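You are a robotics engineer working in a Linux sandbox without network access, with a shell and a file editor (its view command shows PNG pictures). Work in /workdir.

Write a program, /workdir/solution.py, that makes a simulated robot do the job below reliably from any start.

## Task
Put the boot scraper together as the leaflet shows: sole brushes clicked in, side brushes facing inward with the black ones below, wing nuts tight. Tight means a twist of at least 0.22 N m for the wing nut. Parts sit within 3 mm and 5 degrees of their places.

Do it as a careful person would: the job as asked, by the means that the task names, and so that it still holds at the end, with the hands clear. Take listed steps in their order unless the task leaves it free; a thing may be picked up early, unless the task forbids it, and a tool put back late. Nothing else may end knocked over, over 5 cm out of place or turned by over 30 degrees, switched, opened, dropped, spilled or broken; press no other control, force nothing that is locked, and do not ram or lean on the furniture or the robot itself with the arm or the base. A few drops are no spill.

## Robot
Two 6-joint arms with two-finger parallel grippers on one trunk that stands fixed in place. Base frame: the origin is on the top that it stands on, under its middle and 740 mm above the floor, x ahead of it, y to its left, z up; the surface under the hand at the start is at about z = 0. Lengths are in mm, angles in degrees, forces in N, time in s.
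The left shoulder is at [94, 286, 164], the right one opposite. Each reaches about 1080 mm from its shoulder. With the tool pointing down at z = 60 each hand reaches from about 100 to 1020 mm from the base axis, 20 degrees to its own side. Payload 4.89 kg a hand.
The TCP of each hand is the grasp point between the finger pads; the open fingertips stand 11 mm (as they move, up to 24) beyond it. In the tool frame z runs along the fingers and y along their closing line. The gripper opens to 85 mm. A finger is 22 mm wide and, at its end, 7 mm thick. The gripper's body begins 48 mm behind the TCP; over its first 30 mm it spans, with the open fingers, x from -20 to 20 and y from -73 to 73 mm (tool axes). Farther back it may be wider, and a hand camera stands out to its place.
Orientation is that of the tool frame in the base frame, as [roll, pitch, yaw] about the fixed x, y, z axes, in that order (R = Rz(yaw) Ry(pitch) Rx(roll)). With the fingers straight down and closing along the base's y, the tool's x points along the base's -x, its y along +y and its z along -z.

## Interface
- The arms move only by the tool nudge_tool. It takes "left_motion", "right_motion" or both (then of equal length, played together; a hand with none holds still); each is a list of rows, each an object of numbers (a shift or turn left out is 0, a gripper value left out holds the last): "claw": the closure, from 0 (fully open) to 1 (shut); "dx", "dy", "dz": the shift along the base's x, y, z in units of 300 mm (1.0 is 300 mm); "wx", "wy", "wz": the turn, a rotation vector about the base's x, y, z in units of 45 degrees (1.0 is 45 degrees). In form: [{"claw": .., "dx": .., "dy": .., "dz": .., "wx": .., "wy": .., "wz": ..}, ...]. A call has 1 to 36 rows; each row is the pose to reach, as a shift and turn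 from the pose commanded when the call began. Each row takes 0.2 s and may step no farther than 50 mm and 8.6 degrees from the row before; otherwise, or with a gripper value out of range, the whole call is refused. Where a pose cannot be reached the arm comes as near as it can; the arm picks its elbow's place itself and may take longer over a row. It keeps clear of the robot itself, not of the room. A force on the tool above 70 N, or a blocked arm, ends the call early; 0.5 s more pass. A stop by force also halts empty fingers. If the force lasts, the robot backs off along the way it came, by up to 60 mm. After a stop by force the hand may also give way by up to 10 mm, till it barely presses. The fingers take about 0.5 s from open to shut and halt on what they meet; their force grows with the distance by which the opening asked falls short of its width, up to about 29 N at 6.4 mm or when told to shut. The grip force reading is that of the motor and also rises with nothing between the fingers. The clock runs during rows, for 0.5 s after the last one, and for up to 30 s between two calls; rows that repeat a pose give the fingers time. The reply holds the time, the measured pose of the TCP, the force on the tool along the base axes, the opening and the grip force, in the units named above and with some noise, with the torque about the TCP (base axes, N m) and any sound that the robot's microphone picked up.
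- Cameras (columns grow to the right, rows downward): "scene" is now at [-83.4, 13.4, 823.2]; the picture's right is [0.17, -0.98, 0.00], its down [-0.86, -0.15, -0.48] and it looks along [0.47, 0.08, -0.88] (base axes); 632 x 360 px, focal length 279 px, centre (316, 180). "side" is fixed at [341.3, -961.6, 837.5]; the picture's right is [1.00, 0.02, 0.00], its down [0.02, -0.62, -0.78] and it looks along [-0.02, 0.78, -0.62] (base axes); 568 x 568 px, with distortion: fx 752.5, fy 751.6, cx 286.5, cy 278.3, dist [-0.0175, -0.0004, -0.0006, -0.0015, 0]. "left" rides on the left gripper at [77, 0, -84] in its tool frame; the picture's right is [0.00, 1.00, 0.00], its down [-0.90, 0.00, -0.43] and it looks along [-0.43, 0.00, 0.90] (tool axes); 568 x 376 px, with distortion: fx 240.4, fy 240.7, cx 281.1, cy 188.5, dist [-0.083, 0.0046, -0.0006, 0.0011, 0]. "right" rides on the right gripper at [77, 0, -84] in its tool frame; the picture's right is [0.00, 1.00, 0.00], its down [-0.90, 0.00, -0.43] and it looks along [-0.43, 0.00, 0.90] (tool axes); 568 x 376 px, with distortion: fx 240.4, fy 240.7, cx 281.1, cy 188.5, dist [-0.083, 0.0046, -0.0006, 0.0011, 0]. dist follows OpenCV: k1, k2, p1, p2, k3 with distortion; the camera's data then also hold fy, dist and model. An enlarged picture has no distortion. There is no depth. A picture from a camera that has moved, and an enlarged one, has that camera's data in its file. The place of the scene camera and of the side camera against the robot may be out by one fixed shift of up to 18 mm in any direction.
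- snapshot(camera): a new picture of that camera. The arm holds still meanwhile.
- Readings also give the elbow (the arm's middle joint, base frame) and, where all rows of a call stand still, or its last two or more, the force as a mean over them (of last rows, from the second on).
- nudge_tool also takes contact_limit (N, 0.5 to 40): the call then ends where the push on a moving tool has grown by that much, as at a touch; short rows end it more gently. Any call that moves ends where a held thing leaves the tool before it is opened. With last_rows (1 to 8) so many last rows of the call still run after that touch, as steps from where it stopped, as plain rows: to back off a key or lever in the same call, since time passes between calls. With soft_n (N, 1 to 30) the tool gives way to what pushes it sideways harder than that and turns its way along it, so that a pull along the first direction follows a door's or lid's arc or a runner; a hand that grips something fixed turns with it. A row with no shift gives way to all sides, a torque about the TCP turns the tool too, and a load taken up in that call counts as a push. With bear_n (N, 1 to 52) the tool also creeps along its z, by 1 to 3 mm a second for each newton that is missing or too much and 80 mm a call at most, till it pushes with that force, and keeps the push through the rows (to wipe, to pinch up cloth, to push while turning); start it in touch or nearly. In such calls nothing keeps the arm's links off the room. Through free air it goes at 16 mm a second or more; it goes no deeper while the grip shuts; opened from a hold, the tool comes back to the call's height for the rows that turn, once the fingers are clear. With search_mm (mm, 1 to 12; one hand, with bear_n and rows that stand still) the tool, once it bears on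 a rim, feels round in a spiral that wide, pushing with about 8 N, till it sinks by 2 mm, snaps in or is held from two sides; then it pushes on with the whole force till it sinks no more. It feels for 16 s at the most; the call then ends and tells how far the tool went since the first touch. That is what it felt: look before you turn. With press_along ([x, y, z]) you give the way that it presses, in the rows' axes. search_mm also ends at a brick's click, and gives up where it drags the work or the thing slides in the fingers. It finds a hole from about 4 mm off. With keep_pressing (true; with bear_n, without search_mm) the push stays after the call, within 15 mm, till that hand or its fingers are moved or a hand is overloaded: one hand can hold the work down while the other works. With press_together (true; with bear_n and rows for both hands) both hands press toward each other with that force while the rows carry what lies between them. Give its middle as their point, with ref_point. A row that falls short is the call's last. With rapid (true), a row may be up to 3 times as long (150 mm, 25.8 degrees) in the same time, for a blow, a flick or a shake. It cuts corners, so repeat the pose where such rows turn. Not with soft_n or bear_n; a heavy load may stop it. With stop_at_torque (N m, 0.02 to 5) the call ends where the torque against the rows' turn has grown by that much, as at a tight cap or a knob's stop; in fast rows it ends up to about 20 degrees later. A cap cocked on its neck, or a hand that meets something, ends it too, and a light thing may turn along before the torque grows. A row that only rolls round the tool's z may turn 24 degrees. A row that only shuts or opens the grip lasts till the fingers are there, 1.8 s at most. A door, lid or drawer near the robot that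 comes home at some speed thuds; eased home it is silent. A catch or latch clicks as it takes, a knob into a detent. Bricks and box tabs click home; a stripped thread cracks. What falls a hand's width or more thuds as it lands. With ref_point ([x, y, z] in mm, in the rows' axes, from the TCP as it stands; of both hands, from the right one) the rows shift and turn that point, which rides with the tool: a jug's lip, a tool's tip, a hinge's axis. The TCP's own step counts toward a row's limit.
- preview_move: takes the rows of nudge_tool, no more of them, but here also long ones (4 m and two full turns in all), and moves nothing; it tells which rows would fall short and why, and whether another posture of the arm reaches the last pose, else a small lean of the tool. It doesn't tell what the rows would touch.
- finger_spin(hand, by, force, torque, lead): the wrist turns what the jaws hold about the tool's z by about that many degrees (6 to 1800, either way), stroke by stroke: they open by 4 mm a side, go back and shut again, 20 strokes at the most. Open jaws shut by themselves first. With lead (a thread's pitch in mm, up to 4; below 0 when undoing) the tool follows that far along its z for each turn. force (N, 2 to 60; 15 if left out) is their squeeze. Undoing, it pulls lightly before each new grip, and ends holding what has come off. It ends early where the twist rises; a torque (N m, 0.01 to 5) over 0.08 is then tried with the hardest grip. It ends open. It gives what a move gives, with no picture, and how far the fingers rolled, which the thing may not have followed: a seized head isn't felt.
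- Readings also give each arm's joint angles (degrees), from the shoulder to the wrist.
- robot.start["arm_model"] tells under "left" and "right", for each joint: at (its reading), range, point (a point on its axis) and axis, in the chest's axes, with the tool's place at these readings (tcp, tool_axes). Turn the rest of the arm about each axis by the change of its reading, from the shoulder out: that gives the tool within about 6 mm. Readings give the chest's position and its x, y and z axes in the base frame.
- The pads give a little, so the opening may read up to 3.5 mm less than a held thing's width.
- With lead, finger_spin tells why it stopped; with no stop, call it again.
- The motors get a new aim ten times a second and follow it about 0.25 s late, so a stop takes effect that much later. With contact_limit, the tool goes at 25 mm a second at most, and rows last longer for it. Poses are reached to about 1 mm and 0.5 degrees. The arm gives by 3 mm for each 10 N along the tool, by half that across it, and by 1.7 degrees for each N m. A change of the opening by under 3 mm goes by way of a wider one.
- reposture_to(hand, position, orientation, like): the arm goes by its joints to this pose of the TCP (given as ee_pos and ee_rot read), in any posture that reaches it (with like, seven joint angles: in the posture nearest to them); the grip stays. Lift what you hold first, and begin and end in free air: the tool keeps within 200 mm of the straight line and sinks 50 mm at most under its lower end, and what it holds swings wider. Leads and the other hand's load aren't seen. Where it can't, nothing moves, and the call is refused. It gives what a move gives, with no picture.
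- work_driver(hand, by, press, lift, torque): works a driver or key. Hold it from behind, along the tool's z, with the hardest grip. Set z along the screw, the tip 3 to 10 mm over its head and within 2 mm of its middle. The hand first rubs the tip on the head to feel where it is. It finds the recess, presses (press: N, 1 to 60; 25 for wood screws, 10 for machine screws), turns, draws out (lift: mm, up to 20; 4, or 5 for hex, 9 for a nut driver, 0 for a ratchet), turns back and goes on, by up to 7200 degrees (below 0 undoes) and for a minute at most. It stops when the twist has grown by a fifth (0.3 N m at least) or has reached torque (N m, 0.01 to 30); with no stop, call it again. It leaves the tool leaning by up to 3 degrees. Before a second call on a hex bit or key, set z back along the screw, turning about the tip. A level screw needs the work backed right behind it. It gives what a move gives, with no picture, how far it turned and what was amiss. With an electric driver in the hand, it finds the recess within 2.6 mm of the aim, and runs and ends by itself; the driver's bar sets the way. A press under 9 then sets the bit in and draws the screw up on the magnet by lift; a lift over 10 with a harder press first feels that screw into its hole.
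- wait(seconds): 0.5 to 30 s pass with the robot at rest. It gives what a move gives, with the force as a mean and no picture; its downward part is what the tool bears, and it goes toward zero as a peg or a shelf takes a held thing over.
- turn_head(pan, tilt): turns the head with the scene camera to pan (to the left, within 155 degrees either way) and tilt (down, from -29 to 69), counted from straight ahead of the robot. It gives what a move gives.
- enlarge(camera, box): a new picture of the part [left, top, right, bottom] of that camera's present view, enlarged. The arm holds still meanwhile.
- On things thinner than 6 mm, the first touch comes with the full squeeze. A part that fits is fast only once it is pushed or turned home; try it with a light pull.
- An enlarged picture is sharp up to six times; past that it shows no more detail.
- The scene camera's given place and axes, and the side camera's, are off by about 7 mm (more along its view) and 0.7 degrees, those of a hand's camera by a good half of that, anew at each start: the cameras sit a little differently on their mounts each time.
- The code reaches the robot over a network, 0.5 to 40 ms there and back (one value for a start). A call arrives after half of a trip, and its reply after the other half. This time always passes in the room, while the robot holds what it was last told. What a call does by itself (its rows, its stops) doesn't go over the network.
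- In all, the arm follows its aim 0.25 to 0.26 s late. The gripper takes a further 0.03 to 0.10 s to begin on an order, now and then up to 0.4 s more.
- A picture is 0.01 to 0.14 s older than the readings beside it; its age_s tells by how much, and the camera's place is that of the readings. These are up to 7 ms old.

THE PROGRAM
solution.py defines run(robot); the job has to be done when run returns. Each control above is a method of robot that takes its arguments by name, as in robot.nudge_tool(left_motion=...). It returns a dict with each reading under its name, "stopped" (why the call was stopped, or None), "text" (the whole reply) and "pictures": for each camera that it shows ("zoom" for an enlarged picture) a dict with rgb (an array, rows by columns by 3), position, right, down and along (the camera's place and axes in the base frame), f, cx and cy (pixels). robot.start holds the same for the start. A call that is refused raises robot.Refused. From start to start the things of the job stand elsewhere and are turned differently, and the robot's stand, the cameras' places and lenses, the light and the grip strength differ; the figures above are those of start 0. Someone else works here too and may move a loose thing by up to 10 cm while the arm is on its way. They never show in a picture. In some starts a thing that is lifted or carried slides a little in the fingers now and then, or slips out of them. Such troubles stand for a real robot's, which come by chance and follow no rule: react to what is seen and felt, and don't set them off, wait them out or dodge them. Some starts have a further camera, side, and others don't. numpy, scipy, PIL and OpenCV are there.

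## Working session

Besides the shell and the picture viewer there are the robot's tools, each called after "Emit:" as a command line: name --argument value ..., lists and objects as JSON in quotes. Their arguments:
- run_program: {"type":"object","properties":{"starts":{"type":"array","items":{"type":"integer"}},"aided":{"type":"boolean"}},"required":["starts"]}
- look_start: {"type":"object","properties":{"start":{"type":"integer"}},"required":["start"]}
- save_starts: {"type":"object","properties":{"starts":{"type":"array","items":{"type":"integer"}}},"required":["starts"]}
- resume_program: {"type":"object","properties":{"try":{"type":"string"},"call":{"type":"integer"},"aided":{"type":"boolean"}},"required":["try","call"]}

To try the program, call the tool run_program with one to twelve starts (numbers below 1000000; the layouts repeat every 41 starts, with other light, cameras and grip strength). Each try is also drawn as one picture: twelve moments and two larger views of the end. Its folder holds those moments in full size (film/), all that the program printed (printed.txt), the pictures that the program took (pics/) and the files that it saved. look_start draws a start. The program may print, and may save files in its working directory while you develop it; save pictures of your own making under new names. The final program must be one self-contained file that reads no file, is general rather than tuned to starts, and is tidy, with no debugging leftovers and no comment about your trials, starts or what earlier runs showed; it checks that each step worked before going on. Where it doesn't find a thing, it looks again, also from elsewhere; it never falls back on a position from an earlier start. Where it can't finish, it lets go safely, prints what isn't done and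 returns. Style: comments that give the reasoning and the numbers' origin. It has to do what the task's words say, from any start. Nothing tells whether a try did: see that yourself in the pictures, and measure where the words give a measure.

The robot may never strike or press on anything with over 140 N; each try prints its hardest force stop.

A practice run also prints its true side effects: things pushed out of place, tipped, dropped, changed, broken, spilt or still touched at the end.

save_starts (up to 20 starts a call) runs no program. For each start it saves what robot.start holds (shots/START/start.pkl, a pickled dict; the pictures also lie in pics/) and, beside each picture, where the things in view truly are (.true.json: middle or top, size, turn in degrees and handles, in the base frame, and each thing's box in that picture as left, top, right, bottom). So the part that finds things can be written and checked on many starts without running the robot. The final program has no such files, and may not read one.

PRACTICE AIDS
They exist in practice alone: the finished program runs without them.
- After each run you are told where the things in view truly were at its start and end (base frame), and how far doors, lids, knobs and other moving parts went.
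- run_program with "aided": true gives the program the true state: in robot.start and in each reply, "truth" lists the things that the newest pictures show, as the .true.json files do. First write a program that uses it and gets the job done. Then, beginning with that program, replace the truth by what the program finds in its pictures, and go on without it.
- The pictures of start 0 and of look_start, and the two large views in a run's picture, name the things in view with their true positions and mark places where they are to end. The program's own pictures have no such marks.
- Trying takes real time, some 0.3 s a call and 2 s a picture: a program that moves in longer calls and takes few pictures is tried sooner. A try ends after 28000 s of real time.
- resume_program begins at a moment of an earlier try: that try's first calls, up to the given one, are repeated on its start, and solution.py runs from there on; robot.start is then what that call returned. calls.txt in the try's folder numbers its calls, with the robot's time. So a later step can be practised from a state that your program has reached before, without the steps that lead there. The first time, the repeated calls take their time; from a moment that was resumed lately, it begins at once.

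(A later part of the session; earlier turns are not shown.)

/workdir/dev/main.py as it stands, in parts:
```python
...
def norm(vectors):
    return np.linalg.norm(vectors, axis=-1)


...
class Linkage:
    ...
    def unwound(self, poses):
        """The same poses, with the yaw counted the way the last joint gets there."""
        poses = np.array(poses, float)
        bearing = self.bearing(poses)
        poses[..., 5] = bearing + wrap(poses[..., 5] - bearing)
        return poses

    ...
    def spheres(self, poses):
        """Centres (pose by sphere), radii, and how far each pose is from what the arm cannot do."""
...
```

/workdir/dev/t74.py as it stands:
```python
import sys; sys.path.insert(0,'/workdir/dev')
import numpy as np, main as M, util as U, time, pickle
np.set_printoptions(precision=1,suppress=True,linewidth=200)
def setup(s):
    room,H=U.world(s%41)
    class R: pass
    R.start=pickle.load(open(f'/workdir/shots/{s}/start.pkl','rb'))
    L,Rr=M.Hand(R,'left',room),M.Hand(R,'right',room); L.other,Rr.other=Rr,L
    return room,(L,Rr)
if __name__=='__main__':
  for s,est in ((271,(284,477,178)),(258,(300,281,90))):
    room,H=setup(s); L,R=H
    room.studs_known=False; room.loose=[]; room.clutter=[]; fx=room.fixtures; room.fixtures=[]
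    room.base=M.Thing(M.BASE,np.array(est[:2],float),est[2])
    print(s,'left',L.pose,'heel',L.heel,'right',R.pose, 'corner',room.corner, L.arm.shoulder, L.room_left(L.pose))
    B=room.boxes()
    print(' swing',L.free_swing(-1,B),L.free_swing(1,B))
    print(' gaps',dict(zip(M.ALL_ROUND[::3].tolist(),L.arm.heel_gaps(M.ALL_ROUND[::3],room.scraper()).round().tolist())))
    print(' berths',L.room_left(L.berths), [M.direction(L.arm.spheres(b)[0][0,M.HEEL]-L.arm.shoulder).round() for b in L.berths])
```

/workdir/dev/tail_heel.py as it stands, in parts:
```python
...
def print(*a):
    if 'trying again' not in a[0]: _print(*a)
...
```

```bash
cd /workdir; awk '$1>=30 && $1<=34' runs/041_start258/all.txt | cut -c1-200; grep -h "held up" runs/03[2-9]*/log.txt runs/041*/log.txt | cut -c1-100; sed -n '/^def stud_views/,/^def studs_in_view/p' src/p90_look.py | head -3; cat > dev/t76.py <<'EOF'
import sys; sys.path.insert(0,'/workdir/dev')
import numpy as np, main as M, util as U
from t74 import setup
np.set_printoptions(precision=1,suppress=True,linewidth=200)
room,(L,R)=setup(258)
for pose,lp in (([340.7,221.7,207.1,0,0,-94],L.berths[9]),([351.1,225.5,194.6,5,5,66.6],L.berths[9])):
    c,r,s=R.arm.spheres(np.array(pose)); o,orr,_=L.arm.spheres(lp)
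    g=M.norm(c[0][:,None]-o[0][None])-r[:,None]-orr
    print(g.min(),np.unravel_index(g.argmin(),g.shape),s,R.arm.unwound(pose))
EOF
python3 dev/t76.py; grep -n " l r" runs/041_start258/all.txt | head -12 | cut -c1-100
```

```text
   30 50.8 r r8  [281.9, -214.0, 321.4] [-180.0, -12.8, -179.7] F [-0.3, 0.1, 0.0] M [0.0, -0.02, -0.01] w 85.1  
   33 56.6 r r20  [340.7, 221.7, 207.1] [-179.2, 0.1, 86.0] F [0.2, -0.4, 0.8] M [0.0, -0.01, -0.02] w 85.1  
  33    57 TROUBLE in calibrate : the right arm was held up on its way
   34 60.6 r r16  [310.7, -318.0, 619.7] [179.5, 0.3, 179.8] F [-0.3, -0.2, 0.9] M [-0.02, -0.02, 0.05] w 85.1  
  33    57 TROUBLE in calibrate : the right arm was held up on its way
  58    67 TROUBLE in calibrate : the right arm was held up on its way
def stud_views(hand):
    """Takes the hand to four poses of unlike yaw, lean and height over the base, or else near it."""
    base = hand.room.base
44.52712993953571 (np.int64(36), np.int64(19)) [37.3] [340.7 221.7 207.1   0.    0.  -94. ]
84.25498579402742 (np.int64(36), np.int64(19)) [116.] [351.1 225.5 194.6   5.    5.   66.6]
4:   5 12.3 l r20  [280.5, 595.2, 320.3] [-158.6, -13.2, -59.9] F [1.3, -0.5, 0.0] M [0.04, -0.02, -
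5:   6 16.1 l r16  [346.6, 566.4, 299.5] [-179.6, -37.3, -0.3] F [-0.3, -0.4, -0.5] M [0.04, -0.04, 
6:   9 20.5 l r17  [174.7, 601.8, 620.8] [179.9, 0.3, -100.1] F [1.3, -0.1, 0.6] M [-0.01, 0.0, -0.0
9:   14 33.8 l r17  [193.8, 477.9, 300.2] [179.8, -37.1, -79.5] F [0.5, 0.2, 0.2] M [0.02, 0.0, 0.01
10:   17 35.6 l r5  [196.9, 613.8, 320.1] [-180.0, -13.2, -60.4] F [0.2, 0.8, 0.4] M [-0.05, 0.03, -
11:   20 38.1 l r8  [174.2, 601.5, 620.1] [179.9, 0.7, -99.8] F [0.1, 0.0, 0.7] M [0.01, 0.0, 0.02] 
19:   35 65.0 l r19  [355.3, 536.2, 300.2] [-151.9, -36.0, -49.4] F [0.7, 1.2, -0.2] M [-0.03, 0.01,
20:   38 68.4 l r12  [173.9, 600.5, 619.5] [-179.9, 0.0, -100.1] F [0.7, -0.8, -0.3] M [0.0, 0.02, -
24:   46 85.7 l r16  [222.1, 552.9, 321.1] [-179.9, -13.0, -40.2] F [-0.6, -0.3, 0.8] M [0.0, 0.0, 0
25:   49 88.4 l r9  [174.1, 601.5, 619.5] [179.6, -0.1, -99.6] F [0.4, 0.4, -1.3] M [-0.02, -0.03, -
36:   90 131.5 l r12  [304.0, 330.9, 350.4] [-179.6, -0.4, 170.2] F [-0.7, 0.8, -0.9] M [0.0, 0.03, 
37:   91 134.5 l r12  [295.3, 244.0, 200.9] [-179.7, 0.2, 79.9] F [0.1, 0.1, 0.1] M [0.01, -0.03, 0.
```

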